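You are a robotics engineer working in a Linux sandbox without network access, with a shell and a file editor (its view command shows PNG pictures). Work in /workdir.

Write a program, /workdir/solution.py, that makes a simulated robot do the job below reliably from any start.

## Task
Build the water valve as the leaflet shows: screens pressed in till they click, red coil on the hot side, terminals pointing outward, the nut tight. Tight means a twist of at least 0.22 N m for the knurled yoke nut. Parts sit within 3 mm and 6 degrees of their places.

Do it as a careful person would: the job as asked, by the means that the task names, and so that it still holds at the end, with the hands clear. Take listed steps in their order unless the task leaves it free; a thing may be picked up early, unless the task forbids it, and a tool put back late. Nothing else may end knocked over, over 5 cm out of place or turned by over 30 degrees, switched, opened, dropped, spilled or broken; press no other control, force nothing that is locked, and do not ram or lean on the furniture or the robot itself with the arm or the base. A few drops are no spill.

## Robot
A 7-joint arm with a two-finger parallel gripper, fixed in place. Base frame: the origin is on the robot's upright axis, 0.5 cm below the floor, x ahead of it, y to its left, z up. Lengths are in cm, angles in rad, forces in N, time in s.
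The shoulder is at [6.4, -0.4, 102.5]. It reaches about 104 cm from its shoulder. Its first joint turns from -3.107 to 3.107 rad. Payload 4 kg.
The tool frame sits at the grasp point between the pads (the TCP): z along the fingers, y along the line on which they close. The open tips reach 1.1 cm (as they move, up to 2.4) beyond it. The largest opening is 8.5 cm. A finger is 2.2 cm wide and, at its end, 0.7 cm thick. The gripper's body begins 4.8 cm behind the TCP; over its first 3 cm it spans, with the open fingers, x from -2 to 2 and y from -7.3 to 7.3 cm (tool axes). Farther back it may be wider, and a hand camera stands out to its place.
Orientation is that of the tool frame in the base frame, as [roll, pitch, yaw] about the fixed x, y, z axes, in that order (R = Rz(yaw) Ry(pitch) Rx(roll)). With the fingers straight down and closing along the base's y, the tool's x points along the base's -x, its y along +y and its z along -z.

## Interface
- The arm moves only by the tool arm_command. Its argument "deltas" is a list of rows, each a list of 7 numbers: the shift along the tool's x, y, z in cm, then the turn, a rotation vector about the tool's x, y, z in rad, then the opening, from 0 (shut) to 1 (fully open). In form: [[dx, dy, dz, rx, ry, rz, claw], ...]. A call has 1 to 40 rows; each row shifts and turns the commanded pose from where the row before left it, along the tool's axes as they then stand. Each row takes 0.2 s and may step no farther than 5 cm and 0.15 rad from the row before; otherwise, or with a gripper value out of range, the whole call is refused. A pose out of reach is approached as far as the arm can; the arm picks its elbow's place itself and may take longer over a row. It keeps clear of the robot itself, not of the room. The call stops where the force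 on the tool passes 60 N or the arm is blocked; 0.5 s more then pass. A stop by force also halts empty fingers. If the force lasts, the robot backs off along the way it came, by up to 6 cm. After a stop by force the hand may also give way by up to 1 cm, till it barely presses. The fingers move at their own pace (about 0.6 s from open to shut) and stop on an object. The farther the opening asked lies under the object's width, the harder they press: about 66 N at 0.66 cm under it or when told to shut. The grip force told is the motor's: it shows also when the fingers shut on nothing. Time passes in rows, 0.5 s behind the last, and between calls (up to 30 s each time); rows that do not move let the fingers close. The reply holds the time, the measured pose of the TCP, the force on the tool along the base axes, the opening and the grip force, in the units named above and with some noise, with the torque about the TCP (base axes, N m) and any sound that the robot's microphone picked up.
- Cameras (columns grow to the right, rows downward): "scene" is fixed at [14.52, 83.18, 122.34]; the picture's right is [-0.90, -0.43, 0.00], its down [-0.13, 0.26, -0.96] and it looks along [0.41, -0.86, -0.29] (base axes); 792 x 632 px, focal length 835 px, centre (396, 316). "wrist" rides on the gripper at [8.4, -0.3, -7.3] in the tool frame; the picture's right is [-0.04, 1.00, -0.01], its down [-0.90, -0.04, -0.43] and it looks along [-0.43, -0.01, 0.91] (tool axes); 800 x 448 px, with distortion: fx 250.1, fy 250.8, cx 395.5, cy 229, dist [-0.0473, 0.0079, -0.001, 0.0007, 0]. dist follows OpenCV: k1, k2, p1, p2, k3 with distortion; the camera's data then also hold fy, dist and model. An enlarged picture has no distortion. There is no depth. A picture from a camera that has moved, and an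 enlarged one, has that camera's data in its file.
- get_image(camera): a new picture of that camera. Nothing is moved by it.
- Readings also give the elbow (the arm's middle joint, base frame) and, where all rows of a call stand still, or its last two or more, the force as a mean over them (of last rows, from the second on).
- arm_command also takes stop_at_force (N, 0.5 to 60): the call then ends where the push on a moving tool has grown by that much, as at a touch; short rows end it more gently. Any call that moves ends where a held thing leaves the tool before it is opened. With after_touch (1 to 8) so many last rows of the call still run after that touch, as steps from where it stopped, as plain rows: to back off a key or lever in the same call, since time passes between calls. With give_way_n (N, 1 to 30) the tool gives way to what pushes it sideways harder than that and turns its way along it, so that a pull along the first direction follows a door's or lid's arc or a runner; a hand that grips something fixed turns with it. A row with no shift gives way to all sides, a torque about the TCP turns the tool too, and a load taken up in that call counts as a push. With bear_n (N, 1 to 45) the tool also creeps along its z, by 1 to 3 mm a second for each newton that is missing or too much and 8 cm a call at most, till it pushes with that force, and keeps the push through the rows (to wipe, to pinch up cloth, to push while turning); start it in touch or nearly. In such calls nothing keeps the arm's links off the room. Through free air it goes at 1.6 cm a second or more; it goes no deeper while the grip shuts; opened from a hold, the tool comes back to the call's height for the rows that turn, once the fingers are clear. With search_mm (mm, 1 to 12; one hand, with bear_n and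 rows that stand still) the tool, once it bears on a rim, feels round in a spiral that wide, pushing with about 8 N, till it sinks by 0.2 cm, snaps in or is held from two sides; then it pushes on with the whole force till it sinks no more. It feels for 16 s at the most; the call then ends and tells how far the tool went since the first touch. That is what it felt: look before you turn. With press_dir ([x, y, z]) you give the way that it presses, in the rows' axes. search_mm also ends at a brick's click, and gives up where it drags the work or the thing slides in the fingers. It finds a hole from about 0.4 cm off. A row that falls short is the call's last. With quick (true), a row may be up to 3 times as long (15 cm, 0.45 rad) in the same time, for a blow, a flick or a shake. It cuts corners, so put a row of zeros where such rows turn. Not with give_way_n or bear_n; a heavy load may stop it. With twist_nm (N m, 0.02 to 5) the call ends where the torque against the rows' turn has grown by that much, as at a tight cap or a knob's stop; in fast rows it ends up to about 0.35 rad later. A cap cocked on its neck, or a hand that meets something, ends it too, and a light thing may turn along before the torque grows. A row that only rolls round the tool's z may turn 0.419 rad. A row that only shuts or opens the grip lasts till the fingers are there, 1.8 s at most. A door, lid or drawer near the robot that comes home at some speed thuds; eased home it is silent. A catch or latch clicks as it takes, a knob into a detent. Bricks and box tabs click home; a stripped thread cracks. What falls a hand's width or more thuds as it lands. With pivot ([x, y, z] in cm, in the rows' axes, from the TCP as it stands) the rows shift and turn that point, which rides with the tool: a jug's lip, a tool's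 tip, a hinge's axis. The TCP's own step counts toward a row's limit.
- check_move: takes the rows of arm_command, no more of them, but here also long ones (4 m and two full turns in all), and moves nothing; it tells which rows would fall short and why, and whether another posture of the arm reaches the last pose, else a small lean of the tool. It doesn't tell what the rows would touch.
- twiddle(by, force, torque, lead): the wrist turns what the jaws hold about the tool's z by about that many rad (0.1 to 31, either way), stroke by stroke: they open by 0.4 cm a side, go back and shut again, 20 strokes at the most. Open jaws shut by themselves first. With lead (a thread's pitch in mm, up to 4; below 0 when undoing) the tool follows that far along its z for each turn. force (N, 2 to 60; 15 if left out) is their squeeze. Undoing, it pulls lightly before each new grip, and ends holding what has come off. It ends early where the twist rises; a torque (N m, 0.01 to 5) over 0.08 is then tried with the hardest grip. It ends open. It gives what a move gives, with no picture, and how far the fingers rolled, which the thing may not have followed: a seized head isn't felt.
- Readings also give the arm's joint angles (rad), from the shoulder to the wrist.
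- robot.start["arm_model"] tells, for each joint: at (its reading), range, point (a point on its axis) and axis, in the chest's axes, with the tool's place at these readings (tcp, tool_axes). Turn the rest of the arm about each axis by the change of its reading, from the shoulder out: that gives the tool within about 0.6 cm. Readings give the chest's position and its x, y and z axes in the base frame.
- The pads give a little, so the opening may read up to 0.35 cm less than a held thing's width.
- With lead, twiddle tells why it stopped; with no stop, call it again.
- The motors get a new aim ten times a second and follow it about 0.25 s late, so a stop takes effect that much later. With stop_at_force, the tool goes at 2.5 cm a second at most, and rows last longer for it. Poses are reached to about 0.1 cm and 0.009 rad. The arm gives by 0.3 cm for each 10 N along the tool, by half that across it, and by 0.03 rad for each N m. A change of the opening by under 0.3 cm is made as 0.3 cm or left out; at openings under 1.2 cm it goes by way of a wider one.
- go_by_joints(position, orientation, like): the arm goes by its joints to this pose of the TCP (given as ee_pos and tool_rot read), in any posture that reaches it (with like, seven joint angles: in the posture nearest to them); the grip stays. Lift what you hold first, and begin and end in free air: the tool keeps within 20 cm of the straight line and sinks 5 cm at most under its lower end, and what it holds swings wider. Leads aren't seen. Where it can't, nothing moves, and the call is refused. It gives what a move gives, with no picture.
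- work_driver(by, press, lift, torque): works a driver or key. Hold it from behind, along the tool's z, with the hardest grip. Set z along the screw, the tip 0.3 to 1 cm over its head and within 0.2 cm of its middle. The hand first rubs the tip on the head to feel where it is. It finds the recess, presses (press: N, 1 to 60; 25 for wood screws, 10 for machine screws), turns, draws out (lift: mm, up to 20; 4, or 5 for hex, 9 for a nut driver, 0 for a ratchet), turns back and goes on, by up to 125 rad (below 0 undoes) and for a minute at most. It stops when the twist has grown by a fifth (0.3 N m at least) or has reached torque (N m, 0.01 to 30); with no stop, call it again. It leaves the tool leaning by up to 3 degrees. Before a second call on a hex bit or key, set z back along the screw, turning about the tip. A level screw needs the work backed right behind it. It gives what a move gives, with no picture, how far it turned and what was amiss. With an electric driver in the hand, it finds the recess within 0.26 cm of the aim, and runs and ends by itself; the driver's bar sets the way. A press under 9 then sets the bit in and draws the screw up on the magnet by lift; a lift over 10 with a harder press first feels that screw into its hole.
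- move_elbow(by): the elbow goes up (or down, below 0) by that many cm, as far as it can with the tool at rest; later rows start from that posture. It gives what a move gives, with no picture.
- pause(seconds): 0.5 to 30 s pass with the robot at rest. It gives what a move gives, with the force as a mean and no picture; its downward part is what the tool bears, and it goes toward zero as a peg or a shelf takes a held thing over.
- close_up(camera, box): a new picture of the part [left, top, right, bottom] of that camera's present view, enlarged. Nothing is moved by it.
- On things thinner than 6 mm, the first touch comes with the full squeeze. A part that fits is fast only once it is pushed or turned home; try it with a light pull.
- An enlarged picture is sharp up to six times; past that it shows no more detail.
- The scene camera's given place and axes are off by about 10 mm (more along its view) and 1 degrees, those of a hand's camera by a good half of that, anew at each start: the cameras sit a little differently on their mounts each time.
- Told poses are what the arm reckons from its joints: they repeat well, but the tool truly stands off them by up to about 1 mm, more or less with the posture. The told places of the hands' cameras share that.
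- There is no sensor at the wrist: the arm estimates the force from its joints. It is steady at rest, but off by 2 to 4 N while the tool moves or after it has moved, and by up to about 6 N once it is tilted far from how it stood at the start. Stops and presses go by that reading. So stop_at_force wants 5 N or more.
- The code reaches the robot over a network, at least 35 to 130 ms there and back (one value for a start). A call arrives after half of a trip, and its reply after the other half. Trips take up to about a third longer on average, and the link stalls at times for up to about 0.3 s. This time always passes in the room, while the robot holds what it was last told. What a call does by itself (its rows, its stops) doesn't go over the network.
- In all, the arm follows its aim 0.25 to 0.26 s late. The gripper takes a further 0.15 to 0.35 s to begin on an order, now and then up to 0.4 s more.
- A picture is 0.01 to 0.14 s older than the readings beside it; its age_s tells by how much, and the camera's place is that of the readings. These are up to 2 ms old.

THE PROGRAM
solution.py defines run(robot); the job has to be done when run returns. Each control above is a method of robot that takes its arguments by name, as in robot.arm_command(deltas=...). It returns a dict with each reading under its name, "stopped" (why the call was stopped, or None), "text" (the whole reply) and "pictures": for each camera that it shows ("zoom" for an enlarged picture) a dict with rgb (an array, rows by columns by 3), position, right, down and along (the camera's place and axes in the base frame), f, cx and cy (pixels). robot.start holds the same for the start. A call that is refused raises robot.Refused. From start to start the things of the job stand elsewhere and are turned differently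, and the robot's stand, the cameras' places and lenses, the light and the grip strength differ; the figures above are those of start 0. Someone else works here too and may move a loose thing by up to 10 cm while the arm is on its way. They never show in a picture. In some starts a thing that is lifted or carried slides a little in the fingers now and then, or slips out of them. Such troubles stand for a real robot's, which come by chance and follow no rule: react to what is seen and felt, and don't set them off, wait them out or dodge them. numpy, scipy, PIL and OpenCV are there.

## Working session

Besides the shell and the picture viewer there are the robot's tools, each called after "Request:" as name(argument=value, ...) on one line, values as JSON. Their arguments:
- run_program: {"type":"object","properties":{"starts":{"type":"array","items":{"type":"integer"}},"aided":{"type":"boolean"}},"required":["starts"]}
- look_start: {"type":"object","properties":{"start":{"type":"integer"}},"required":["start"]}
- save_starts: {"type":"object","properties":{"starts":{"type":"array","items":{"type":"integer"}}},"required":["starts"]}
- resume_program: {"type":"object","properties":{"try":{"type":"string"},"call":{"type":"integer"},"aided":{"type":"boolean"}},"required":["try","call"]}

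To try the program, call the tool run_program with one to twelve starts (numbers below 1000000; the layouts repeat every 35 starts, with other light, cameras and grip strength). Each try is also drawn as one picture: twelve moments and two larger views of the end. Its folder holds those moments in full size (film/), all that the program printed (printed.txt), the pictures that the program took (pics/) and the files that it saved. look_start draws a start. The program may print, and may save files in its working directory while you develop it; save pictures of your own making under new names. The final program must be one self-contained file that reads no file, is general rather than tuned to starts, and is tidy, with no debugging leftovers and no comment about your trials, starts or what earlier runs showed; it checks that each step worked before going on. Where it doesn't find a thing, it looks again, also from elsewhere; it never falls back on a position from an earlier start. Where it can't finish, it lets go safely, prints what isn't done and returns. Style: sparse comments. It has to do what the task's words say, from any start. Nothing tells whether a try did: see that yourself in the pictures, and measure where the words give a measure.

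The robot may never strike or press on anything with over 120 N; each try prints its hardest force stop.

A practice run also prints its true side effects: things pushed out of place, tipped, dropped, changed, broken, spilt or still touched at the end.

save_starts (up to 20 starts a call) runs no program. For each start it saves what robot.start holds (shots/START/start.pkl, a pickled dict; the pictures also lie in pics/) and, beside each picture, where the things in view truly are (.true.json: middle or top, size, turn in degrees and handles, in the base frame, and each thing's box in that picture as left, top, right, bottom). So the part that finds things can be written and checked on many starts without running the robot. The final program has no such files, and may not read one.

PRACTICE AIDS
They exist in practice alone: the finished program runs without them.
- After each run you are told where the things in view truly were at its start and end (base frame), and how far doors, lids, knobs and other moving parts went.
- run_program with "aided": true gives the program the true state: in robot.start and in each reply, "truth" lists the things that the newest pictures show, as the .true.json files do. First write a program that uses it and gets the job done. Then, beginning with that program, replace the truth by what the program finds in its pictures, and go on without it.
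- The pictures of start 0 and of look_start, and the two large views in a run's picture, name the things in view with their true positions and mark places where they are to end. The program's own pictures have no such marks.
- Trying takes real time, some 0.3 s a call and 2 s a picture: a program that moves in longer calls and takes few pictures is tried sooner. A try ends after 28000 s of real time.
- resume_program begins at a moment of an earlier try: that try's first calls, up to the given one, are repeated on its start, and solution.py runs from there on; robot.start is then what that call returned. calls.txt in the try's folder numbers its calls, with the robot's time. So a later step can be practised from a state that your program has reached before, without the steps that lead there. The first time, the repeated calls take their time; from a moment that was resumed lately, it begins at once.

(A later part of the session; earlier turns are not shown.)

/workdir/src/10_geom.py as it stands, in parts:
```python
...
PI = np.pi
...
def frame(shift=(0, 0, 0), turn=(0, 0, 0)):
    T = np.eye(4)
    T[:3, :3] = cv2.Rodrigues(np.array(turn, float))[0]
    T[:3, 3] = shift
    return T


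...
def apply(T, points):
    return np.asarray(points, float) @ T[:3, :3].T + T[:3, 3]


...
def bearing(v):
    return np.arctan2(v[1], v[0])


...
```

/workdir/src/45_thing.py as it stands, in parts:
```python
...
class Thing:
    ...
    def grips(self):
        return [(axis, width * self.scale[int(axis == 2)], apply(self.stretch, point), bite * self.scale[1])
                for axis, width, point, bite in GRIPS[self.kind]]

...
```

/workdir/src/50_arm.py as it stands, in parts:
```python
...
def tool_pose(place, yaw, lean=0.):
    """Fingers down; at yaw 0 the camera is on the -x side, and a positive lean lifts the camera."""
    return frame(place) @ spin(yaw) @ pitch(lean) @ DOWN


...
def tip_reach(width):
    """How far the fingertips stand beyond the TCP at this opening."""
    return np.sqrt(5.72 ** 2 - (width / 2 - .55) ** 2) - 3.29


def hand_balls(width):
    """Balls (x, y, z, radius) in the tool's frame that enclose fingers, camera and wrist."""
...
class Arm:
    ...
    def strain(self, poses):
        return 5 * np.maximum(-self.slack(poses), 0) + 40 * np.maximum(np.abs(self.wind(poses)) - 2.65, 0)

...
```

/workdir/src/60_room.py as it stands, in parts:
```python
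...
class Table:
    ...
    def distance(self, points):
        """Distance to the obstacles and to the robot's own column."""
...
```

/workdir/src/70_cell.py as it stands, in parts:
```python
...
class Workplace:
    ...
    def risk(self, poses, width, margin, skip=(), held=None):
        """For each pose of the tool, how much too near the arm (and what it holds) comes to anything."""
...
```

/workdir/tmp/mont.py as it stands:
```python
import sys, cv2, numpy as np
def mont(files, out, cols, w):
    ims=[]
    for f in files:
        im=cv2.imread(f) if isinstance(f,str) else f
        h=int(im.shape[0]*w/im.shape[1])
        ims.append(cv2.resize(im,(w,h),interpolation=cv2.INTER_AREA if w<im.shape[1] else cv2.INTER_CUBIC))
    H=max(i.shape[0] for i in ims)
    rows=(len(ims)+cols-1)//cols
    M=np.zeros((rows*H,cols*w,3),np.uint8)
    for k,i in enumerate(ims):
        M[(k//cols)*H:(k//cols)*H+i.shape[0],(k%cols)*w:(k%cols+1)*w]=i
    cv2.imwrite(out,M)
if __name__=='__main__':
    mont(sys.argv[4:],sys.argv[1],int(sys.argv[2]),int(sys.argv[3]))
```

```bash
cd /workdir && cat src/60_room.py src/70_cell.py src/80_find.py
```

```text
# ---------------------------------------------------------------- the table and what stands on it

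def disc(diameter):
    return cv2.getStructuringElement(cv2.MORPH_ELLIPSE, (int(diameter) | 1,) * 2)


class Table:
    """The table's top as wide views from above show it."""
    CELL = .4

    def __init__(self, shoulder, z):
        self.shoulder, self.z = shoulder, z
        self.corner = shoulder[:2] + (-30, -104)
        self.cells = self.corner + self.CELL * np.stack(np.mgrid[:340, :520], -1)
        self.bare = self.gap = None

    def level(self, z, every=1):
        cells = self.cells[::every, ::every]
        return np.dstack([cells, np.full(cells.shape[:2], z)])

    def flatten(self, views, z, colours):
        """Maps of colours on the level z, taken mostly from the views that are straight above."""
        points, sums, total = self.level(z), 0, 1e-4
        for view in views:
            layers = view.sample(np.dstack([view.open] + [view.colours[colour] for colour in colours]), points)
            weight = layers[..., :1] * unit(view.pose[:3, 3] - points)[..., 2:] ** 10
            sums, total = sums + weight * layers[..., 1:], total + weight
        return np.moveaxis(sums / total, -1, 0).astype(np.float32)

    def spots(self, views, valve):
        """Small patches of colour on the table: strength, place and colour of each."""
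        colours = ('yellow', 'red', 'blue', 'black', 'grey')
        bare, *maps = self.flatten(views, self.z + 1, ('table',) + colours)
        points = self.level(self.z)
        plate = valve.distance(points) < .4
        labels, _ = ndimage.label(cv2.morphologyEx(np.uint8((bare > .5) | plate), cv2.MORPH_OPEN, disc(3)))
        top = np.uint8(labels == np.bincount(labels[labels > 0]).argmax())
        self.bare = ndimage.distance_transform_edt(top & ~plate, self.CELL)
        top = cv2.morphologyEx(np.uint8(ndimage.binary_fill_holes(top)), cv2.MORPH_CLOSE, disc(9 / self.CELL)) > 0
        spots = []
        for colour, layer in zip(colours, maps):
            small = cv2.morphologyEx(layer, cv2.MORPH_TOPHAT, disc(6 / self.CELL)) * (top & ~plate)
            small = cv2.GaussianBlur(small, (0, 0), .7 / self.CELL)
            peaks = (small > .09) & (small == cv2.dilate(small, disc(3.5 / self.CELL)))
            spots += [(strength, place, colour) for strength, place in zip(small[peaks], points[peaks])]
        return spots

    def find_height(self, views):
        """The level on which the outlines in all views coincide."""
        borders = [cv2.GaussianBlur(cv2.morphologyEx(view.colours['table'], cv2.MORPH_GRADIENT, disc(3)), (0, 0), 1.5)
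                   * view.open for view in views]

        def agreement(z):
            maps = np.array([view.sample(border, self.level(z, 2)) for view, border in zip(views, borders)])
            return (maps.sum(0) ** 2).sum() / (maps ** 2).sum()

        for offsets in (np.arange(-12, 12.1, 1.), np.arange(-1, 1.1, .25)):
            self.z = max(self.z + offsets, key=agreement)

    def find_valve(self, views):
        """The valve's body, roughly: the plate with red and blue marks in the right places."""
        points = self.level(self.z + .3)
        bare = sum(view.sample(view.colours['table'] * view.open, points) for view in views)
        taken = np.uint8(bare < .3 * sum(view.sample(view.open, points) for view in views))
        count, labels = cv2.connectedComponents(cv2.morphologyEx(taken, cv2.MORPH_OPEN, disc(7 / self.CELL)))
        labelled = np.array([(x, y, .4) for x in (-8.4, -7.9, -7.4) for y in (1.6, 2.5, 3.5, 4.4)])
        marks = np.r_[labelled, circle(1.5, 3.2, INLET_X, SIDE)]
        found = [(.03, None)]
        for i in range(1, count):
            (x, y), sides, angle = cv2.minAreaRect(self.cells[labels == i].astype(np.float32))
            if min(sides) < 10 or max(sides) > 23:
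                continue
            for quarter in range(4):
                scale = np.sqrt((labels == i).sum() * self.CELL ** 2 + 10) / 14.75
                pose = frame((x, y, self.z)) @ spin(np.radians(angle) + quarter * PI / 2) @ frame((2.2 * scale, 0, 0))
                points = apply(pose, np.r_[marks, marks * (1, -1, 1)] * (scale, scale, 1))
                found.append((np.mean([view.sample(view.colours['red'] + view.colours['blue'], points) for view in views]),
                              Thing('valve', pose, (scale, 1.))))
        return max(found, key=lambda f: f[0])[1]

    def stereo(self, first, second):
        """Points on the edges that two wide views from the same height both show."""
        base = first.pose[:3, 3] - second.pose[:3, 3]
        focal, half, most = 200., 400, 128
        rays = np.dstack([*(np.mgrid[-half:half, -half:half][::-1] / focal), np.ones((2 * half, 2 * half))])
        across = unit(np.cross(UP, base))
        rays = rays @ np.array([-unit(base), across, np.cross(-unit(base), across)])
        images, shown = [], []
        for view in (first, second):
            uv = view.project(view.pose[:3, 3] + 10 * rays).astype(np.float32)
            images.append(cv2.remap(np.uint8(100 * (view.log - 3.2)), uv, None, cv2.INTER_LINEAR))
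            shown.append(cv2.erode(cv2.remap(view.open, uv, None, cv2.INTER_NEAREST), disc(9)) > 0)
        matcher = cv2.StereoSGBM_create(0, most, 5, P1=400, P2=1600, disp12MaxDiff=1, preFilterCap=31,
                                        uniquenessRatio=15, speckleWindowSize=40, speckleRange=1)
        shift = matcher.compute(*images) / 16
        slope = [np.abs(cv2.Sobel(image, cv2.CV_32F, 1, 0)).max(-1) for image in images]
        other = np.abs(cv2.Sobel(images[0], cv2.CV_32F, 0, 1)).max(-1)
        v, u = np.nonzero(shown[0] & (shift > 8) & (slope[0] > 32) & (slope[0] > .45 * other))
        match = np.maximum(np.round(u - shift[v, u]).astype(int), 0)
        good = shown[1][v, match] & (slope[1][v, match] > 24)
        return (first.pose[:3, 3] + rays[v, u] * (focal * norm(base) / shift[v, u])[:, None])[good]

    def heights(self, views):
        """The heights of whatever stands on the table, where at least three pairs of views agree."""
        shape, size = (*self.cells[::2, ::2].shape[:2], 44), 2 * self.CELL
        votes, hits = np.zeros(shape, np.uint8), np.zeros(shape, bool)
        for first, second in itertools.combinations(views, 2):
            if 3 < norm(first.pose[:3, 3] - second.pose[:3, 3]) < 12.5:
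                index = np.round((self.stereo(first, second) - (*self.corner, self.z)) / size).astype(int)
                hit = np.zeros(shape, bool)
                hit[tuple(index[((index >= 0) & (index < shape)).all(1)].T)] = True
                votes += ndimage.maximum_filter(hit, 3)
                hits |= hit
        solid = hits & (votes >= 3)
        solid[..., :4] = False
        labels, _ = ndimage.label(ndimage.maximum_filter(solid, 2), np.ones((3, 3, 3)))
        solid &= np.bincount(labels[solid], minlength=labels.max() + 1)[labels] >= 8
        return (solid * np.arange(shape[2]) * size).max(-1).astype(np.float32)

    def map_obstacles(self, views, valve):
        """Distances to whatever is larger than a part, but for the valve."""
        size, heights = 2 * self.CELL, self.heights(views)
        large = cv2.morphologyEx(np.uint8(self.flatten(views, self.z + 1, ['table'])[0] < .5), cv2.MORPH_OPEN, disc(7 / self.CELL))
        heights *= (heights > 7.5) | (cv2.dilate(large, disc(5))[::2, ::2] > 0)
        heights *= valve.distance(np.dstack([self.cells[::2, ::2], self.z + heights])) > 2.2
        heights *= (heights > 14) | (valve.distance(self.level(self.z, 2)) > .5)
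        self.H = heights  #D
        solid = cv2.morphologyEx(heights, cv2.MORPH_CLOSE, disc(7))[..., None] > (np.arange(50) + .01) * size
        solid[0, 0, 0] = True
        self.gap = ndimage.distance_transform_edt(~solid, size) - ndimage.distance_transform_edt(solid, size) - size * ~solid

    def distance(self, points):
        """Distance to the obstacles and to the robot's own column."""
        column = norm(points[:, :2] - self.shoulder[:2], axis=1) - 12
        if self.gap is None:
            return column
        index = (points - (*self.corner, self.z)) / (2 * self.CELL)
        return np.minimum(ndimage.map_coordinates(self.gap, index.T, order=1, mode='nearest'), column)


# ---------------------------------------------------------------- getting about and looking

class Workplace:
    """Knows where things are, and takes the hand among them."""

    def __init__(self, robot):
        self.robot, self.arm = robot, Arm(robot)
        self.lens = View(robot.start['pictures']['wrist'])
        self.told_mount = inv(self.arm.pose) @ self.lens.told
        self.fix = np.eye(4)
        self.table = Table(self.arm.shoulder, self.arm.pose[2, 3] - 32)
        self.valve = self.hot = None
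        self.loose, self.fitted = [], {}
        self.held = None

    @property
    def mount(self):
        return self.told_mount @ self.fix

    def outward(self, place):
        return unit((place - self.arm.shoulder) * (1, 1, 0))

    def radius(self, places):
        return norm((places - self.arm.shoulder)[..., :2], axis=-1)

    def things(self, but=()):
        return [thing for thing in [self.valve] + self.loose + list(self.fitted.values()) if thing and thing not in but]

    def risk(self, poses, width, margin, skip=(), held=None):
        """For each pose of the tool, how much too near the arm (and what it holds) comes to anything."""
        poses, balls = np.asarray(poses), hand_balls(width)
        if held:
            balls = np.r_[balls, np.pad(held.corners[::1 + len(held.corners) // 40], ((0, 0), (0, 1)))]
        wrist, elbow = self.arm.limbs(poses)
        forearm = self.arm.shoulder + np.stack([wrist + t * (elbow - wrist) for t in (.2, .4, .6)], 1)
        points = np.concatenate([balls[:, :3] @ poses[:, :3, :3].transpose(0, 2, 1) + poses[:, None, :3, 3], forearm], 1)
        points, radii = points.reshape(-1, 3), np.tile(np.r_[balls[:, 3], 5, 5, 5], len(poses))
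        bulky = radii > 1.2
        lack = np.maximum(2 * margin + .5 - self.table.distance(points), self.table.z + .08 + .3 * bulky - points[:, 2])
        for thing in self.things(skip):
            near = norm(points - thing.middle, axis=1) < thing.radius + radii + margin
            if near.any():
                lack[near] = np.maximum(lack[near], margin - thing.distance(points[near]))
        return np.maximum(lack + radii, 0).reshape(len(poses), -1).max(1)

    def within_reach(self, T):
        for _ in range(60):
            if self.arm.slack(T) >= 0:
                break
            far = norm((T[:3, 3] - self.arm.links[2] * T[:3, 2] - self.arm.shoulder)) > 35
            T = frame(self.outward(T[:3, 3]) * (-1 if far else 1)) @ T
        return T

    def travel(self, goal):
        """Takes the safest of several ways to a pose in free air."""
        arm, best = self.arm, (np.inf, None)
        for height, radius in itertools.product((0, 13, 17, 22, 28, 35, 41), (None, 48, 36)):
            way = [self.within_reach(raised(T, max(self.table.z + height - T[2, 3], 0))) for T in (arm.aim, goal)]
            if radius:
                inner = [frame(self.outward(T[:3, 3]) * min(radius - norm((T[:3, 3] - arm.shoulder)[:2]), 0)) @ T for T in way]
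                way[1:1] = [self.within_reach(T) for T in inner]
            way = [T for T, later in zip(way, way[1:] + [goal]) if norm(T - later) > .5 and norm(T - arm.aim) > .5] + [goal]
            poses = [arm.aim]
            for T in way:
                poses += arm.between(poses[-1], T, step=2.)
            if len(poses) < best[0]:
                risk = self.risk(poses, max(arm.width, arm.opening), 2., held=self.held)
                cost = len(poses) + 40 * (risk ** 2).sum() + 2 * arm.strain(np.array(poses)).sum()
                best = min(best, (cost, way), key=lambda choice: choice[0])
        stopped = arm.go(*best[1], step=2.5 if self.held else 4.)
        if stopped or norm(arm.pose[:3, 3] - goal[:3, 3]) > 1.5:
            raise Failed(stopped or 'the arm did not get there')
        sag = arm.shoulder[2] + arm.limbs(goal)[1][2] - arm.reply['elbow'][2]
        if sag > 3 or abs(arm.wind(goal) - arm.reply['joint angles'][6]) > .3: log('POSTURE', sag, arm.wind(goal), arm.reply['joint angles'])  #D
        if sag > 10:
            arm.note(self.robot.move_elbow(by=float(sag)))

    def viewpoint(self, target, yaw, height):
        """A free pose that points the fingers at the target from about this height and yaw."""
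        options = list(itertools.product((0, .3, -.3, .6, -.6, 1., -1., 1.5, -1.5, 2.2, -2.2),
                                         (0, .15, .3, .45, .6, .75, .9, -.2, -.4), (0, .25, -.25), (0, 5)))
        out = self.outward(target)
        poses = np.array([frame(target, lean * np.cross(out, UP) + aside * out) @ tool_pose((0, 0, height + more), yaw + turn)
                          for turn, lean, aside, more in options])
        costs = np.abs(options) @ (1, 2, 2.5, .15) + 4 * self.risk(poses, self.arm.opening, 1.5) + self.arm.strain(poses)
        return self.within_reach(poses[costs.argmin()])

    def overhead(self, radius, azimuth, height=49.):
        """The pose in which the camera looks straight down from there."""
        T = tool_pose((0, 0, 0), azimuth - PI, .45)
        eye = (*(self.arm.shoulder[:2] + radius * np.array([np.cos(azimuth), np.sin(azimuth)])), self.table.z + height)
        return self.within_reach(frame(eye - (T @ self.mount)[:3, 3]) @ T)

    def wide_view(self):
        view = View(self.robot.get_image(camera='wrist')['pictures']['wrist'])
        view.pose = view.told @ self.fix
        view.open = open_sight(view, self.mount, self.arm.width)
        return view

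    def close_view(self, target, radius):
        """An enlarged picture of the ball of this radius round the target."""
        lens = self.lens
        middle = apply(inv(self.arm.pose @ self.mount), target)
        rim = lens.pixels(middle + radius * unit(np.cross(middle, circle(1, 0, n=12))))
        half = np.minimum(max((np.ptp(rim, axis=0) / lens.size).max(), 1 / 6), .8) * lens.size / 2
        centre = np.clip((rim.min(0) + rim.max(0)) / 2, half, lens.size - half)
        box = [int(round(v)) for v in (*(centre - half), *(centre + half))]
        view = View(self.robot.close_up(camera='wrist', box=box)['pictures']['zoom'])
        view.pose = view.told @ self.fix
        view.width = self.arm.width
        view.covers = [(finger_cover(view.width), inv(self.mount))]
        return view

    def views_around(self, target, radius, height, yaws):
        views = []
        for yaw in yaws:
            self.travel(self.viewpoint(target, yaw, height))
            views.append(self.close_view(target, radius))
        return views

    def finger_view(self):
        return self.close_view(apply(self.arm.pose, (0, 0, 1.5)), 2)

    def find_valve(self, attempt):
        arm, table = self.arm, self.table
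        points = table.level(table.z, 4).reshape(-1, 3)
        points = points[norm((points - arm.shoulder)[:, :2], axis=1) < 80]
        ahead = arm.azimuth(np.average(points, 0, self.lens.sample(self.lens.colours['table'], points) + 1e-9))
        arm.opening = WIDEST
        arm.go(self.within_reach(raised(arm.aim, 4.5)))
        views = []
        for radius, turn in ((56, -.3), (60, 0), (56, .3), (62, .7), (45, .2), (62, -.7)):
            arm.go(self.overhead(radius - 3 * attempt, ahead + turn * (-1) ** attempt))
            views.append(self.wide_view())
            if len(views) >= 3 + attempt:
                table.find_height(views)
                self.valve = table.find_valve(views)
                if self.valve:
                    break

    def sweep(self, outer, inner):
        """So many wide views from two arcs over the table."""
        ahead, views = self.arm.azimuth(self.valve.middle), []
        farthest = norm(((self.overhead(70, ahead) @ self.mount)[:3, 3] - self.arm.shoulder)[:2])
        self.arm.opening = WIDEST
        for radius, turns in ((farthest, np.linspace(.8, -.8, outer)), (47, np.linspace(-.85, .85, inner))):
            for i, turn in enumerate(turns):
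                (self.arm.go if views else self.travel)(self.overhead(radius - 5 * (i % 2), ahead + turn))
                views.append(self.wide_view())
        return views

    def calibrate(self, views, finger_views, reaches):
        """Fits the valve's pose and size together with the true place of the camera on the hand."""
        valve = self.valve

        def valve_at(x):
            return Thing('valve', frame(x[6:9]) @ valve.pose @ spin(x[9]), np.add(valve.scale, x[10:12]))

        def scene(x):
            fix, body = frame(x[:3], x[3:6]), valve_at(x).frame
            items = [(view, valve.shape, inv(view.told @ fix @ frame((*x[12 + 2 * i:14 + 2 * i], 0))) @ body, ())
                     for i, view in enumerate(views)]
            return items + [(view, shape, inv(self.told_mount @ fix), ()) for view, shape in fingers]

        fingers = [(view, finger_shape(view.width)) for view in finger_views]
        spread = [.5, .5, 1.] + [.012] * 3 + [1, 1, 1, .1, .1, .06] + [.015] * (2 * len(views))
        start = np.r_[self.fix[:3, 3], rotvec(self.fix), np.zeros(len(spread) - 6)]
        x, shares = fit(scene, spread, reaches, start)
        self.fix, self.valve = frame(x[:3], x[3:6]), valve_at(x)
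        self.table.z = self.valve.pose[2, 3]
        for view in views:
            view.pose = view.told @ self.fix
        log('calibrate', x[:6], self.valve.scale, self.table.z, shares)  #D
        return shares[:len(views)].min() > .62

    def measure_valve(self, height, yaws, views, finger_views, reaches):
        """Adds views of the valve and of the fingers from these sides, and calibrates on all."""
        self.arm.opening = 4.5
        middle = apply(self.valve.frame, (-2.2, 0, 2))
        for yaw in yaws:
            views += self.views_around(middle, 8.5 * self.valve.scale[0], height, [self.arm.azimuth(middle) + yaw])
            finger_views.append(self.finger_view())
        for _ in range(3):
            if self.calibrate(views, [], reaches + (.2, .15, .1, .07, .05, .04, .03)):
                return self.calibrate(views, finger_views, (.3, .12, .1, .07, .05, .04, .03, .02, .02))
        return False

    def get_bearings(self):
        """Finds the valve, its hot side and the obstacles; gives wide views of the whole table."""
        for attempt in range(4):
            self.fix, self.valve = np.eye(4), None
            self.find_valve(attempt)
            if self.valve:
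                views, finger_views = [self.close_view(apply(self.valve.frame, (-2.2, 0, 2)), 11)], []
                if self.measure_valve(35, (-1.3, 1.3), views, finger_views, (3, 3, 1.5, .6)):
                    break
        else:
            raise Failed('the valve body was not found')
        wide = self.sweep(19, 13)
        self.table.map_obstacles(wide, self.valve)
        if not any(self.measure_valve(14, yaws, views[:], finger_views[:], (1., .5)) for yaws in ((1.6, -1.6), (-.9, .9))):
            raise Failed('the valve body could not be measured')
        for view in wide:
            view.pose = view.told @ self.fix
        band = circle(1.5, 3.27, INLET_X, SIDE)
        self.hot = max((1, -1), key=lambda side: sum(
            view.sample(view.colours['red'] - view.colours['blue'], apply(self.valve.frame, band * (1, side, 1))).sum()
            for view in views))
        pickle.dump((self.fix, self.valve.pose, self.valve.scale), open('cal.pkl', 'wb')); np.save('H.npy', self.table.H); log('hot', self.hot)  #D
        return wide


# ---------------------------------------------------------------- finding the parts

class Finder(Workplace):
    """Keeps the list of the loose parts up to date."""
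    SURE, LIKELY = .7, .5

    def __init__(self, robot):
        super().__init__(robot)
        self.mistaken = []
        self.last_seen = None

    def neighbours(self, place, but=()):
        return [thing for thing in self.things(but) if norm(thing.middle - place) < thing.radius + 5]

    def has_room(self, thing, but=()):
        core = thing.middle + .7 * (thing.corners - thing.middle)
        return all((other.distance(core) < -.1).mean() < .15 and norm(other.middle - thing.middle) > .9
                   for other in self.neighbours(thing.middle, but))

    def best_guess(self, views, place, kinds, reach):
        found = recognise(views, place, kinds, self.valve.scale, reach, self.neighbours(place))
        for thing in found:
            thing.score -= .1 * sum(old.kind == thing.kind and norm(old.middle - thing.middle) < 1.5 for old in self.mistaken)
        log('guess', place, found[:3])  #D
        return sorted(filter(self.has_room, found), key=lambda thing: -thing.score)[:1]

    def look_down_on(self, place):
        eye = (self.arm.pose @ self.mount)[:3, 3]
        goal = self.overhead(max(norm((place - self.arm.shoulder)[:2]) - 4, 40), self.arm.azimuth(place), 45)
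        if norm(eye - (goal @ self.mount)[:3, 3]) > 7:
            self.arm.opening = WIDEST
            self.travel(goal)
        return self.close_view(place + UP, 8.5)

    def survey(self, needed, wide=None):
        """Looks on the table, then on the valve's plate, for those of the needed parts that are not known."""
        def missing():
            known = [thing.kind for thing in self.loose]
            kinds = [kind for kind in RESTS if known.count(kind) < needed.count(kind)]
            return kinds + ['rack'] * ('plunger' in kinds and 'rack' not in known)

        def accept(least):
            for thing in sorted(guesses, key=lambda thing: -thing.score):
                if thing.score > least and thing.kind in missing() and self.has_room(thing):
                    guesses.remove(thing)
                    self.loose.append(thing)
                    if thing.kind == 'rack':
                        self.look_in_rack(thing)

        def promise(spot):
            strength, place, colour = spot
            away = 0 if self.last_seen is None else min(norm((place - self.last_seen)[:2]), 30)
            return min(strength, .5) + .1 * strength * (colour != 'grey') - .015 * away - .02 * max(self.radius(place) - 80, 0)

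        if not missing():
            return
        guesses, views = [], []
        spots = self.table.spots(wide or self.sweep(7, 5), self.valve)
        for _, place, colour in sorted(spots, key=promise, reverse=True):
            kinds = [kind for kind in missing() if SHAPES[kind].colour == colour]
            column = place + np.outer((.3, 1.3, 2.5), UP)
            if kinds and self.radius(place) < 100 and all(thing.distance(column).min() > .8 for thing in self.loose):
                covering = [view for view in views[-6:] if view.inside(view.project(place + circle(6.5, 0, n=8))).all()]
                views += [] if covering else [self.look_down_on(place)]
                guesses += self.best_guess((covering or views)[-1:], place, kinds, 4 if colour == 'grey' else 2)
                accept(self.SURE)
        if missing():
            guesses += self.search_plate(missing())
            accept(self.LIKELY)
        log('SURVEY', self.loose)  #D

    def search_plate(self, kinds):
        middle = apply(self.valve.frame, (-2.2, 0, 2))
        self.arm.opening = WIDEST
        views = self.views_around(middle, 11 * self.valve.scale[0], 20, self.arm.azimuth(middle) + np.array([-1., PI, 1.]))
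        places = [(x, y, PLATE_TOP) for x in (-7.5, -2.5, 3) for y in (-6, 0, 6)]
        places += [(-2.6, y, z) for y in (-SIDE, SIDE) for z in (2.4, 4.5, 7.5)]
        return [thing for place in apply(self.valve.frame, places) for kind in kinds
                for thing in self.best_guess(views, place, [kind], 3.5)]

    def look_closely(self, thing, yaw):
        """Measures a loose thing from two sides, ending at this yaw; gives it, if it is there, and the views."""
        self.arm.opening = 5.5
        first = yaw - np.copysign(1.9, self.arm.wind(tool_pose(thing.middle, yaw)))
        views = self.views_around(thing.middle, thing.radius + 1.2, 9, (first, yaw))
        self.loose.remove(thing)
        self.last_seen = thing.middle
        others = self.neighbours(thing.middle)
        turn = .1 * (thing.kind not in ROUND or thing.tilt > .1)
        found = [with_colour(refine(thing, views, (.3, .3, .2, 0, 0, turn), (.5,) + FINE, others), views)]
        if found[0].score < .8 or thing.tilt > .01:
            place = np.r_[thing.middle[:2], thing.corners[:, 2].min()]
            found += recognise(views, place, [thing.kind], thing.scale, 2, others)
        best = max(found, key=lambda one: one.score)
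        leaning = with_colour(refine(best, views, (.3,) * 6, (.25, .2) + FINE, others), views)
        log('close', thing, '->', found[:3], leaning)  #D
        if leaning.score > best.score + .06:
            best = leaning
        if best.score < self.LIKELY + .03:
            self.mistaken.append(thing)
            return None, views
        self.loose.append(best)
        return best, views

    def look_in_rack(self, rack):
        rack, views = self.look_closely(rack, self.arm.azimuth(rack.middle) + 2.2)
        for x in (-RACK_HOLE, RACK_HOLE) if rack else ():
            plunger = Thing('plunger', frame(apply(rack.frame, (x, 0, .4))), rack.scale)
            plunger = refine(plunger, views, (.05, .05, .05, 0, 0, 0), others=[rack])
            log('in rack', plunger)  #D
            if plunger.score > .5:
                self.loose = [thing for thing in self.loose if thing is rack or norm(thing.middle - plunger.middle) > 2]
                self.loose.append(plunger)

    def seat(self, kind, side):
        x, foot, _ = SEATS[kind]
        place = apply(self.valve.stretch, (x, side * SIDE, foot))
        return Thing(kind, self.valve.pose @ frame(place) @ spin(PI / 2 * (side or 1)), self.valve.scale)

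    def seen_seated(self, step, views, lift=0.):
        """The part in its seat, if these views show it there."""
        seat = self.seat(*step)
        seat.pose = raised(seat.pose, lift)
        spread = (.04, .04, .1, 0, 0, 0) if step[0] == 'nut' else (.06, .06, .03, .01, .01, .02)
        part = refine(seat, views, spread, FINE[1:], self.things([self.fitted.get(step)] + self.loose))
        log('seated?', step, round(part.score, 2), part.middle - self.seat(*step).middle)  #D
        return part if part.score > .58 and norm(part.middle - seat.middle) < .25 else None

    def seat_views(self, step):
        seat = self.seat(*step)
        self.arm.opening = 5.5
        yaws = bearing(self.valve.pose[:, 0]) + np.array([-1.9, -.6]) * (step[1] or 1)
        return self.views_around(seat.middle, seat.radius + 1, 11, yaws)
```

```bash
cd /workdir && cat src/90_build.py; cat dev/drv_log.py dev/drv_main.py dev/lib.py tmp/t14.py
```

```text
# ---------------------------------------------------------------- handling the parts

class Handler(Finder):
    """Picks parts up, stands them upright and lowers them into their seats."""

    def __init__(self, robot):
        super().__init__(robot)
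        self.pinch, self.held_width = None, 0.

    def choose_grip(self, part):
        """The best pose, opening and grip for taking a part as it lies."""
        poses, costs, choices, up = [], [], [], part.pose[:3, 2]
        for rank, grip in enumerate(part.grips):
            axis, width, point, bite = grip
            if axis is not None:
                yaws = bearing(part.pose[:, axis]) + np.array([PI / 2, -PI / 2]) if abs(part.pose[2, axis]) < .6 else ()
            elif abs(up[2]) < .96:
                yaws = bearing(up) + np.array([0, PI])
            else:
                yaws = self.arm.azimuth(part.middle) + np.arange(16) * PI / 8
            for yaw, lean, cant in itertools.product(yaws, LEANS, (0, .12, -.12, .25, -.25)):
                T = tool_pose(apply(part.pose, point), yaw, lean) @ frame(turn=(cant, 0, 0))
                x, y, z = up @ T[:3, :3]
                askew = abs(y) if axis is None else norm(np.cross(part.pose[:3, axis], T[:3, 1]))
                lean_when_upright = np.arctan2(x, -z)
                beyond = max(lean_when_upright - max(LEANS), min(LEANS) - lean_when_upright, 0) + 2.5 * max(abs(y) - .6, 0)
                cost = 1.2 * rank + 2 * abs(lean_when_upright) * np.hypot(x, z) + 6 * beyond + 6 * askew + 1.5 * abs(lean)
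                for aside, back in itertools.product((0, .4, -.4, .75, -.75), (0, .2)):
                    poses.append(T @ frame((aside, 0, bite - back - tip_reach(width))))
                    costs.append(cost + abs(aside) + 4 * back)
                    choices.append(grip)
        poses = np.array(poses)
        ways = np.stack([poses, poses @ frame((0, 0, -2)), poses @ frame((0, 0, -4))], 1)
        costs += self.arm.strain(ways).max(1) + .05 * np.abs(self.arm.wind(poses))
        best = (np.inf,)
        for i in np.argsort(costs)[:1500]:
            if costs[i] > best[0]:
                break
            for spare, extra in ((1.6, 0), (.8, .3)):
                opening = choices[i][1] + spare
                balls = hand_balls(choices[i][1] + .5)
                rubs = max((balls[:, 3] - part.distance(apply(poses[i], balls[:, :3]))).max(), 0)
                hits, nears = (self.risk(ways[i], opening, margin, skip=[part]).max() for margin in (.12, .8))
                best = min(best, (costs[i] + extra + 20 * (rubs + hits) + nears, i, opening))
        log('grip', part, 'cost', round(best[0], 2), round(costs[best[1]], 2), 'w', choices[best[1]][1], 'z', poses[best[1]][:3, 2], 'x', poses[best[1]][:3, 0])  #D
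        return poses[best[1]], best[2], choices[best[1]]

    def settle(self, goal):
        """Nudges the tool till its readings agree with the goal."""
        arm = self.arm
        for _ in range(4):
            miss = goal[:3, 3] - arm.pose[:3, 3]
            if not .05 < norm(miss * (1, 1, .6)) < .5:
                break
            arm.send([frame(.8 * miss) @ arm.aim] * 2)

    def check_held(self):
        if self.arm.width < self.held_width - .14 or self.arm.reply['grip_force'] < 4:
            self.last_seen = apply(self.arm.pose, self.held.middle)
            kind, self.held = self.held.kind, None
            raise Failed(f'the {kind} slipped out of the fingers')

    def pick(self, guess):
        arm = self.arm
        part, _ = self.look_closely(guess, yaw_and_swing(self.choose_grip(guess)[0])[0])
        if not part:
            raise Failed(f'the {guess.kind} is not where it was')
        T, arm.opening, (axis, width, point, _) = self.choose_grip(part)
        self.travel(T @ frame((0, 0, -4)))
        for _ in range(2):
            if norm(arm.pose[:3, 3] - T[:3, 3]) > .25:
                touched = arm.go(T, step=.3, stop_at_force=8)
        if norm(arm.pose[:3, 3] - T[:3, 3]) > .3:
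            raise Failed(f'the fingers met something beside the {part.kind}')
        if not touched:
            self.settle(T)
        arm.grip(width - .5)
        self.loose.remove(part)
        log('grasp', part.kind, arm.width, round(width, 2))  #D
        if arm.reply['grip_force'] < 4 or not max(width - .45, .12) < arm.width < width + .3:
            raise Failed(f'the fingers did not close on the {part.kind}')
        part = part.at(inv(arm.pose) @ part.pose)
        axes, point = part.pose[:3, :3].T, apply(part.pose, point)
        across = unit(np.cross(axes[2], np.cross((0, 1, 0), axes[2]))) if axis is None else axes[axis]
        self.held = part.moved((0, -point[1], 0), np.cross(across, (0, np.sign(across[1]), 0)), point)
        self.pinch, self.held_width = point * (1, 0, 1), arm.width
        if not arm.go(self.within_reach(raised(arm.aim, 1.6)), step=.4):
            arm.go(self.within_reach(raised(arm.aim, 4)), step=1.5)
        self.check_held()

    def look_in_hand(self):
        """Measures how the part sits between the fingers now."""
        view, held = self.close_view(apply(self.arm.pose, self.held.middle), self.held.radius + .5), self.held
        view.pose = self.mount
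        best = refine(held, [view], (.1, .05, .1, .01, .02, 0), FINE[1:])
        log('in hand', round(best.score, 2), best.middle - held.middle, rotvec(best.pose @ inv(held.pose)))  #D
        self.robot.pics[-1]['held'] = (held.kind, held.pose, self.pinch, self.held_width)  #D
        if best.score < .72 or norm(best.middle - held.middle) > .15:
            best.score += .04
            for x, z, turn in itertools.product((0, .35, -.35), (0, .3, .6, -.3), (0, .15, -.15, .35, -.35)):
                slid = refine(held.moved((x, 0, z), (0, turn, 0), self.pinch), [view], (.25, .05, .25, .01, .1, 0))
                slid.score -= .03 * norm(slid.middle - held.middle) + .05 * norm(rotvec(slid.pose @ inv(held.pose)))
                best = max(best, slid, key=lambda one: one.score)
            log('SLID?', round(best.score, 2), best.middle - held.middle, rotvec(best.pose @ inv(held.pose)))  #D
        if best.score > .4:
            self.held = best

    def let_go(self):
        arm = self.arm
        part = self.held.at(arm.pose @ self.held.pose)
        self.held, self.last_seen = None, part.middle
        arm.grip(arm.opening + 1.5)
        self.back_off()
        return part

    def back_off(self):
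        self.arm.go(self.within_reach(self.arm.aim @ frame((0, 0, -4.5))), step=1.)

    def free_places(self):
        """A few places on the bare table, well within reach, with much room and not far from the hand."""
        places, room = self.table.level(self.table.z, 5).reshape(-1, 3), self.table.bare[::5, ::5].ravel()
        room = np.min([room + 1, self.table.distance(places + 8 * UP) - 6] + [t.distance(places) for t in self.things()], 0)
        merit = np.minimum(room, 9) - .04 * norm(places - self.arm.pose[:3, 3], axis=1)
        merit -= .6 * np.maximum(np.abs(self.radius(places) - 52) - 8, 0)
        for _ in range(5):
            place = places[merit.argmax()]
            yield place, merit.max()
            merit[norm(places - place, axis=1) < 7] = -np.inf

    def set_down(self):
        """Puts the held part on a free place, as nearly upright as the hand can turn it."""
        arm, part, poses, costs = self.arm, self.held, [], []
        axis, places = part.pose[:3, 2], list(self.free_places())
        hinges = [unit(np.cross(axis, -UP))] if norm(axis[:2]) > .02 else [np.array([0, 1., 0])]
        for hinge, tilt in itertools.product(hinges, (0, .1, .2, .3, .45, .6, .9, 1.2, 1.4, 1.57, 1.8, 2.1)):
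            up = frame(turn=tilt * hinge)[:3, :3] @ axis
            level = DOWN @ frame(turn=unit(np.cross(up, -UP)) * np.arccos(np.clip(-up[2], -1, 1)))
            balls, corners = hand_balls(arm.width)[:8], apply(level, part.corners)
            drop = max(corners[:, 2].min() + .08 - (apply(level, balls[:, :3])[:, 2] - balls[:, 3]).min(), 0)
            level = frame((*-apply(level, part.middle)[:2], drop - corners[:, 2].min())) @ level
            for (place, merit), yaw in itertools.product(places, np.arange(16) * PI / 8):
                poses.append(frame(place) @ spin(yaw) @ level)
                costs.append(8 * tilt + 2 * drop - .5 * merit)
        poses = np.array(poses)
        costs += arm.strain(poses) + arm.strain(raised(poses, 4)) + .1 * np.abs(arm.wind(poses) - arm.wind(arm.aim))
        costs += 20 * self.risk(poses, arm.width + 1, .3) + self.risk(poses, arm.width + 1, 1.5)
        T = poses[costs.argmin()]
        log('SET DOWN', part.at(T @ part.pose), round(costs.min(), 2), T[:3, 2], T[:3, 0])  #D
        self.travel(raised(T, 3))
        arm.go(raised(T, .5), step=.6, stop_at_force=8)
        arm.go(raised(T, -.08), step=.1, stop_at_force=5)
        self.check_held()
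        self.loose.append(self.let_go())

    def way_in(self, seat, part):
        """The best turn of a held part about its seat's axis, and what speaks against it."""
        turns = np.arange(24) * PI / 12 if part.kind in ROUND else [0] if 'coil' in part.kind else [0, PI]
        poses = np.array([seat.pose @ spin(turn) @ inv(part.pose) for turn in turns])
        opening, lean = self.held_width + 1, PI - part.tilt
        costs = self.arm.strain(poses) + self.arm.strain(raised(poses, 5)) - .15 * poses[:, :3, 0] @ seat.pose[:3, 0]
        costs += 20 * self.risk(poses, opening, .05) + self.risk(raised(poses, .8), opening, 1.)
        if part.kind == 'nut':
            costs += 25 * lean + 10 * norm(part.middle[:2])
        return turns[costs.argmin()], costs.min() + lean * (1 if part.kind == 'plunger' else 5)

    def well_held(self, seat):
        """Whether the part can go in about as well as with a fresh grip from straight above."""
        _, width, point, bite = seat.grips[0]
        fresh = seat.at(inv(tool_pose(point, 0) @ frame((0, 0, bite - tip_reach(width)))))
        log('well held?', round(self.way_in(seat, self.held)[1], 2), round(self.way_in(seat, fresh)[1], 2))  #D
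        return self.way_in(seat, self.held)[1] < self.way_in(seat, fresh)[1] + 2

    def lower(self, home):
        """Lowers the part by touch, feeling for the opening if it lands on a rim; tells whether it got home."""
        arm = self.arm
        for attempt in range(4):
            if attempt > 1:
                arm.send([arm.aim] * 3, bear_n=9, search_mm=3, press_dir=(-arm.aim[2, :3]).tolist())
                arm.aim = arm.pose.copy()
                home = frame((arm.pose[:3, 3] - home[:3, 3]) * (1, 1, 0)) @ home
            arm.go(raised(home, -.25), step=.12, stop_at_force=7)
            self.check_held()
            log('lowered', attempt, arm.pose[:3, 3] - home[:3, 3], arm.force)  #D
            if arm.pose[2, 3] - home[2, 3] < .3:
                return True
        return False

    def insert(self, seat, depth):
        """Brings the held part into a seat that begins this far above its end; False if it needs a new grip."""
        arm = self.arm
        if not self.well_held(seat):
            return False
        goal = seat.pose @ spin(self.way_in(seat, self.held)[0])
        self.travel(raised(goal @ inv(self.held.pose), depth + 2))
        for _ in range(2):
            self.look_in_hand()
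            if not self.well_held(seat):
                return False
            home = goal @ inv(self.held.pose)
            if not arm.go(raised(home, depth + 1.5), raised(home, depth + .35), step=.5, stop_at_force=8):
                self.settle(raised(home, depth + .35))
            self.check_held()
            if self.lower(home):
                return True
            arm.go(raised(arm.aim, home[2, 3] + depth + 2 - arm.aim[2, 3]), step=.4)
            self.check_held()
        return False


# ---------------------------------------------------------------- the job

TIGHT = .5
ATTEMPTS = 10


class Builder(Handler):
    """Fits the parts in the leaflet's order. A step is a kind of part and a side of the valve."""

    def to_do(self):
        hot = self.hot or 1
        steps = [(kind, side) for kind in ('screen', 'diaphragm', 'plunger', 'guide') for side in (hot, -hot)]
        steps += [('red coil', hot), ('blue coil', -hot), ('yoke', 0), ('nut', 0)]
        return [step for step in steps if step not in self.fitted]

    def press(self):
        """Presses ever harder till the screen clicks, and eases off; tells whether it clicked."""
        arm = self.arm
        start = arm.pose.copy()
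        for force in (15, 25, 35, 45):
            if not self.clicked():
                arm.send([arm.aim] * 6, bear_n=force, press_dir=(-arm.aim[2, :3]).tolist())
                arm.aim = raised(arm.pose, -.03 * force)
        if not self.clicked():
            arm.send([raised(arm.aim, -.1 * i) for i in (1, 2, 3, 3)])
        arm.go(start, step=.4)
        return self.clicked()

    def clicked(self):
        return 'snap' in self.arm.sounds or 'click' in self.arm.sounds

    def press_with_fingertip(self, screen):
        arm = self.arm
        top = apply(screen.frame, (0, 0, 2))
        poses = np.array([tool_pose(top, bearing(screen.pose[:, 0]) + turn) @ frame((0, .33, -tip_reach(0))) for turn in (0, PI)])
        T = poses[(arm.strain(poses) + self.risk(poses, 0, 1.)).argmin()]
        arm.opening = 0.
        self.travel(raised(T, 4))
        self.settle(raised(T, 4))
        arm.go(raised(T, -.2), step=.2, stop_at_force=7)
        clicked = self.press()
        self.back_off()
        return clicked

    def nut_height(self, views):
        """How far the nut on the stud stands above its seat; None if it is not on the stud."""
        step = ('nut', 0)
        found = [self.seen_seated(step, views, lift) for lift in (0, .25, .5, .75, 1.)]
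        nut = max(filter(None, found), key=lambda one: one.score, default=None)
        return nut and nut.middle[2] - self.seat(*step).middle[2]

    def round_nut(self, height, wind):
        """The pose with the open fingers on both sides of the nut."""
        nut = self.seat('nut', 0)
        _, width, point, bite = nut.grips[0]
        place = apply(nut.pose, point) + (height + tip_reach(width) - bite + .05) * UP
        return tool_pose(place, self.arm.azimuth(place) + wind - PI)

    def twist_after(self, turn):
        """Turns the tool on by a little and reads the torque against that."""
        self.arm.send([self.arm.aim @ spin(turn)] * 2)
        return self.arm.reply['torque'][2]

    def screw_down(self):
        """Runs the nut down the stud, then tightens it; single readings of the torque are too rough to go by."""
        arm, width = self.arm, self.seat('nut', 0).grips[0][1]
        self.held, height = None, np.inf
        for _ in range(10):
            stiff = arm.twiddle(by=25, force=20, torque=.5, lead=1.25)
            before, height = height, self.nut_height([self.close_view(apply(arm.pose, (0, 0, 2)), 2.5)])
            if height is None:
                self.back_off()
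                height = self.nut_height(self.seat_views(('nut', 0)))
                if height is None:
                    raise Failed('the nut came off the stud')
                arm.opening = width + 1.2
                self.travel(self.round_nut(height + 4, 1.2))
            log('NUT', height, stiff)  #D
            arm.go(self.round_nut(height, 1.2), step=.5)
            if stiff and height < .15:
                break
            if stiff and height > before - .05:
                arm.twiddle(by=-3, force=40, lead=-1.25)
        else:
            raise Failed('the nut does not run down the stud')
        idle = np.mean([self.twist_after(.025) for _ in range(16)])
        arm.grip(0)
        twists = []
        while len(twists) < 12 or np.mean(twists[-12:]) < TIGHT:
            twists.append(self.twist_after(.025) - idle)
            if len(twists) > 110:
                break
        log('TWIST', round(idle, 2), len(twists), np.round(twists, 2).tolist())  #D
        arm.grip(width + 1.2)
        self.back_off()
        if np.mean(twists[-12:]) < TIGHT:
            raise Failed('the nut does not get tight')

    def fetch(self, kind):
        self.survey([kind for kind, _ in self.to_do()] if self.mislaid else [kind])
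        self.mislaid = False
        parts = [thing for thing in self.loose if thing.kind == kind]
        if not parts:
            self.last_seen = self.valve.middle
            raise Failed(f'the {kind} was not found')
        self.pick(min(parts, key=lambda part: norm((part.middle - self.arm.pose[:3, 3])[:2])))

    def fit_part(self, step):
        kind, seat = step[0], self.seat(*step)
        _, foot, mouth = np.multiply(SEATS[kind], seat.scale[1])
        if kind == 'nut':
            seat.pose, foot = raised(seat.pose, mouth - foot - .25), mouth - .25
        self.fetch(kind)
        self.arm.sounds = ''
        if not self.insert(seat, mouth - foot):
            self.set_down()
            return
        fast = kind != 'screen' or self.press()
        if kind == 'nut':
            self.screw_down()
        else:
            self.let_go()
        part = self.seen_seated(step, [self.close_view(seat.middle, seat.radius + 1)])
        if not part or not fast:
            raise Failed(f'the {kind} does not seem to sit right')
        self.fitted[step] = part

    def review(self):
        """After a mishap near the valve: sees which of the uppermost parts sit in their seats."""
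        sound_sides = set()
        for step in reversed(list(self.fitted)):
            if step[0] != 'screen' and not sound_sides & {0, step[1]}:
                if self.seen_seated(step, self.seat_views(step)):
                    sound_sides.add(step[1])
                else:
                    del self.fitted[step]
        step = self.to_do()[0]
        views = self.seat_views(step)
        if step[0] == 'nut':
            height = self.nut_height(views)
            if height is not None:
                self.arm.opening = self.seat(*step).grips[0][1] + 1.2
                self.travel(self.round_nut(height + 4, 1.2))
                self.arm.go(self.round_nut(height, 1.2), step=.4, stop_at_force=8)
                self.screw_down()
                views = self.seat_views(step)
        part = self.seen_seated(step, views)
        if part and (step[0] != 'screen' or self.clicked() or self.press_with_fingertip(part)):
            self.fitted[step] = part

    def free_hand(self):
        """Gets the hand empty and up into free air."""
        arm = self.arm
        arm.send([arm.aim] * 3)
        if self.held:
            with suppress(Failed):
                self.check_held()
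        if self.held:
            arm.go(self.within_reach(raised(arm.aim, 5)), step=1.)
            self.set_down()
        else:
            arm.grip(arm.width + 1)
            self.back_off()

    def recover(self):
        self.free_hand()
        self.mislaid = True
        if self.to_do()[0][0] == 'plunger':
            self.loose = [thing for thing in self.loose if thing.kind not in ('plunger', 'rack')]
        if self.last_seen is not None and norm((self.last_seen - self.valve.middle)[:2]) < 11:
            self.review()

    def build(self):
        wide = self.get_bearings()
        self.mislaid, mishap, attempts = False, None, Counter()
        with suppress(Failed):
            self.survey([kind for kind, _ in self.to_do()], wide)
        del wide
        while self.to_do():
            step = self.to_do()[0]
            attempts[step] += not mishap or .5
            if attempts[step] > ATTEMPTS:
                raise Failed(mishap or f'no good grip on the {step[0]}')
            log('=====', step, mishap); self.robot.tag = step[0]  #D
            try:
                if mishap:
                    self.recover()
                else:
                    self.fit_part(step)
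                mishap = None
            except Failed as failure:
                mishap = str(failure)
                log('MISHAP', mishap)  #D

    def withdraw(self):
        if self.to_do() and self.table.bare is not None:
            self.free_hand()
        self.travel(self.overhead(50, self.arm.azimuth(self.arm.pose[:3, 3])))


def run(robot):
    builder = Builder(robot)
    try:
        builder.build()
    except (Failed, robot.Refused) as failure:
        print(f'Stopped: {failure}. Not done: ' + ', '.join(kind for kind, _ in builder.to_do()))
    with suppress(Failed, robot.Refused):
        builder.withdraw()
import time as _t
np.set_printoptions(suppress=True, linewidth=220, precision=3)
_log = open('log.txt', 'w')
def log(*a): print(*a, file=_log, flush=True)
class Spy:
    def __init__(s, r): s.r = r; s.start = r.start; s.n = 0; s.tag = ''; s.truth = r.start.get('truth'); s.last = r.start; pickle.dump({k: v for k, v in r.start.items() if k != 'pictures'}, open('start.pkl', 'wb')); s.pics = []
    def __getattr__(s, name):
        def call(**kw):
            s.n += 1
            try: o = getattr(s.r, name)(**kw)
            except s.r.Refused as e:
                log('#', s.n, name, 'REFUSED', e); raise
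            if o.get('pictures'):
                s.truth = o.get('truth'); s.pics.append(dict(n=s.n, tag=s.tag, truth=s.truth, width=s.last['grip_width'], pos=s.last['ee_pos'])); pickle.dump(s.pics, open('pics.pkl', 'wb'))
                log('#', s.n, 'PIC', len(s.pics) - 1, name, s.tag)
            elif 'ee_pos' in o:
                s.last = o
                known = ('time', 'ee_pos', 'tool_rot', 'force', 'torque', 'grip_', 'joint', 'elbow', 'chest', 'mean')
                extra = [l for l in o['text'].split('\n') if not l.startswith(known)]
                log('#', s.n, name[:7], len(kw.get('deltas', ())), {k: v for k, v in kw.items() if k != 'deltas'} or '', o['time'], o['ee_pos'], 'F', o['force'], 'Tz', o['torque'][2], 'w', o['grip_width'], o['grip_force'], 'q7', o['joint angles'][6], 'el', round(o['elbow'][2]), *extra)
            return o
        return s.r.Refused if name == 'Refused' else call
_run = run
def run(robot):
    r = Spy(robot); t0 = _t.time()
    try: _run(r)
    finally: pickle.dump(r.pics, open('pics.pkl', 'wb')); log('END real', round(_t.time() - t0), 'cpu', round(_t.process_time()), 'pics', len(r.pics))
import glob, pickle, sys, json, os
exec(compile(''.join(open(f).read() for f in sorted(glob.glob('/workdir/src/*.py'))), 'all_src', 'exec'))
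sys.path.insert(0, '/workdir/tmp')
from mont import mont
np.set_printoptions(suppress=True, linewidth=200, precision=3)
def load(f):
    o = pickle.load(open(f, 'rb'))
    v = View(list(o['pictures'].values())[0]); v.o = o
    return v
def draw(items, views=None):
    ims = {}
    for v, s, M, c in items:
        im = ims.setdefault(id(v), v.rgb[:, :, ::-1].copy())
        for u in outline(v, s, M, c)[1]:
            cv2.circle(im, tuple(int(a) for a in np.round(u * 16)), 14, (255, 0, 255), -1, cv2.LINE_AA, 4)
    return list(ims.values())
def tri(obs):
    A = np.zeros((3, 3)); b = np.zeros(3)
    for v, uv in obs:
        d = unit(v.on_level(uv, 0) - v.pose[:3, 3]); P = np.eye(3) - np.outer(d, d); A += P; b += P @ v.pose[:3, 3]
    return np.linalg.solve(A, b)
def truth(s):
    T = {}
    for c in ('scene', 'wrist'):
        for t in json.load(open(f'/workdir/shots/{s}/pics/000_{c}.true.json'))['things']: T[(t['name'], tuple(t['centre']))] = t
    return list(T.values())
def table_z(s): return float(np.median([t['foot_top_z'][0] for t in truth(s)]))
class Fake:
    def __init__(s, run):
        s.start = pickle.load(open(run + '/start.pkl', 'rb')); s.start['pictures'] = {'wrist': rawpic(run + '/pics/000_wrist.png')}
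def rawpic(f):
    return dict(json.load(open(f[:-4] + '.json')), rgb=cv2.imread(f)[:, :, ::-1])
def pics(run, w=None):
    P = pickle.load(open(run + '/pics.pkl', 'rb')); F = sorted(glob.glob(run + '/pics/*.png'), key=lambda f: int(os.path.basename(f).split('_')[0]))[2:]
    assert len(P) == len(F), (len(P), len(F))
    V = []
    for p, f in zip(P, F):
        v = View(rawpic(f)); v.__dict__.update(p); v.file = f; V.append(v)
        if w is not None:
            v.pose = v.told @ w.fix
            if v.dist.any(): v.open = open_sight(v, w.mount, v.width)
    return V
NOM={'coil yoke':(8.8,2.6,1.1),'diaphragm':(2.2,2.2,1.7),'plunger':(.66,.66,2.8),'plunger guide':(2.2,2.2,5.5),'red coil':(4.5,2.8,2.6),'inlet screen':(1.98,1.98,2.),'knurled yoke nut':(2.8,2.8,2.5)}
def true_scale(s):
    lo=np.zeros(2); hi=np.ones(2)*9
    for t in truth(s):
        if t['name'] in NOM and t['tilt']<3:
            for k,j in ((0,0),(1,2)):
                lo[k]=max(lo[k],(t['size'][j]-.05)/NOM[t['name']][j]); hi[k]=min(hi[k],(t['size'][j]+.05)/NOM[t['name']][j])
    return (lo+hi)/2,(hi-lo)/2
def calibrated(s,n='008'):
    run=f'/workdir/runs/{n}_start{s}'; w=Workplace(Fake(run)); w.fix,pose,sc=pickle.load(open(run+'/cal.pkl','rb')); w.valve=Thing('valve',pose,sc); w.table.z=pose[2,3]
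    return w,pics(run,w)
KN={'plunger guide':'guide','coil yoke':'yoke','inlet screen':'screen','knurled yoke nut':'nut','plunger rack':'rack'}
def short(t): return f"{t.kind[:5]}{round(np.degrees(t.tilt))}:{t.score:.2f}"+(f"({t.parts[0]:.2f},{t.parts[1]:.2f})" if hasattr(t,'parts') else '')
log=print
exec(open('/workdir/dev/lib.py').read())
import time
w0,V=calibrated(8); w=Builder(w0.robot); w.fix,w.valve=w0.fix,w0.valve; tb=w.table; tb.z=w0.table.z
SV=[v for v in V if v.tag=='sweep']; tb.map_obstacles(SV,w.valve); tb.spots(SV,w.valve)
for t in truth(8):
    k=KN.get(t['name'],t['name'])
    if k in SHAPES: w.loose.append(Thing(k,frame((*t['centre'][:2], t['foot_top_z'][0]+.1)) @ spin(np.radians(t['yaw'])) @ frame((-.75 * w.valve.scale[0] * ('coil' in k), 0, 0)), w.valve.scale))
def trial(p):
    t0=time.time(); T,op,g=w.choose_grip(p); w.held=p.at(inv(T)@p.pose); w.held_width=w.arm.width=g[1]
    if not w.well_held(w.seat(p.kind,int(p.kind not in('yoke','nut')))):
        def stop(T): raise Failed()
        w.travel=stop
        with suppress(Failed): w.set_down()
    print('   t',round(time.time()-t0,1))
for p in w.loose: trial(p)
print()
for k in ('guide','diaphragm','screen','plunger','nut','red coil','yoke'):
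    for tilt,roll in RESTS[k][1:]:
        p=Thing(k,spin(1.)@pitch(np.radians(tilt))@spin(np.radians(roll)),w.valve.scale); p.pose=frame((45,-25,tb.z-p.corners[:,2].min()))@p.pose; trial(p)
```

```bash
cd /workdir && cat > tmp/t15.py <<'E'
exec(open('/workdir/tmp/t14.py').read().split('def trial')[0])
for p in w.loose:
    if p.kind in ('yoke','guide'):
        axis,width,point,bite=p.grips[0]
        yaw=bearing(p.pose[:,1])+PI/2
        for y in (yaw,yaw+PI):
            T=tool_pose(apply(p.pose,point),y)@frame((0,0,bite-tip_reach(width)))
            b=hand_balls(width+.5); r=b[:,3]-p.distance(apply(T,b[:,:3]))
            print(p, 'rub',r.max(), b[r.argmax()], 'risk', w.risk([T],width+.8,.12,skip=[p]), 'strain', w.arm.strain(T), 'tab', (w.table.distance(apply(T,b[:,:3]))-b[:,3]).min())
E
python3 tmp/t15.py
```

```text
guide0:0.00@[43.1 10.1 76.5] rub 0.06927415692267147 [ 0.    -1.485 -0.08   1.   ] risk [0.] strain 18.097547404749896 tab 13.194540375380553
guide0:0.00@[43.1 10.1 76.5] rub 0.06927415692267147 [ 0.     1.485 -0.08   1.   ] risk [0.] strain 0.0 tab 13.194540375380553
guide0:0.00@[52.3 25.3 76.5] rub 0.06927415692267191 [ 0.     1.485 -0.08   1.   ] risk [0.] strain 0.0 tab 17.099391835863575
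guide0:0.00@[52.3 25.3 76.5] rub 0.06927415692267191 [ 0.    -1.485 -0.08   1.   ] risk [0.] strain 6.634249460907071 tab 21.235484255210153
yoke0:0.00@[ 58.9 -29.7  74.4] rub -0.1799999999999925 [-0.7    1.955  1.928  0.4  ] risk [3.564] strain 0.0 tab -2.8235716582119066
yoke0:0.00@[ 58.9 -29.7  74.4] rub -0.1799999999999925 [-0.7   -1.955  1.928  0.4  ] risk [3.564] strain 0.0 tab -2.8235716582119066
```

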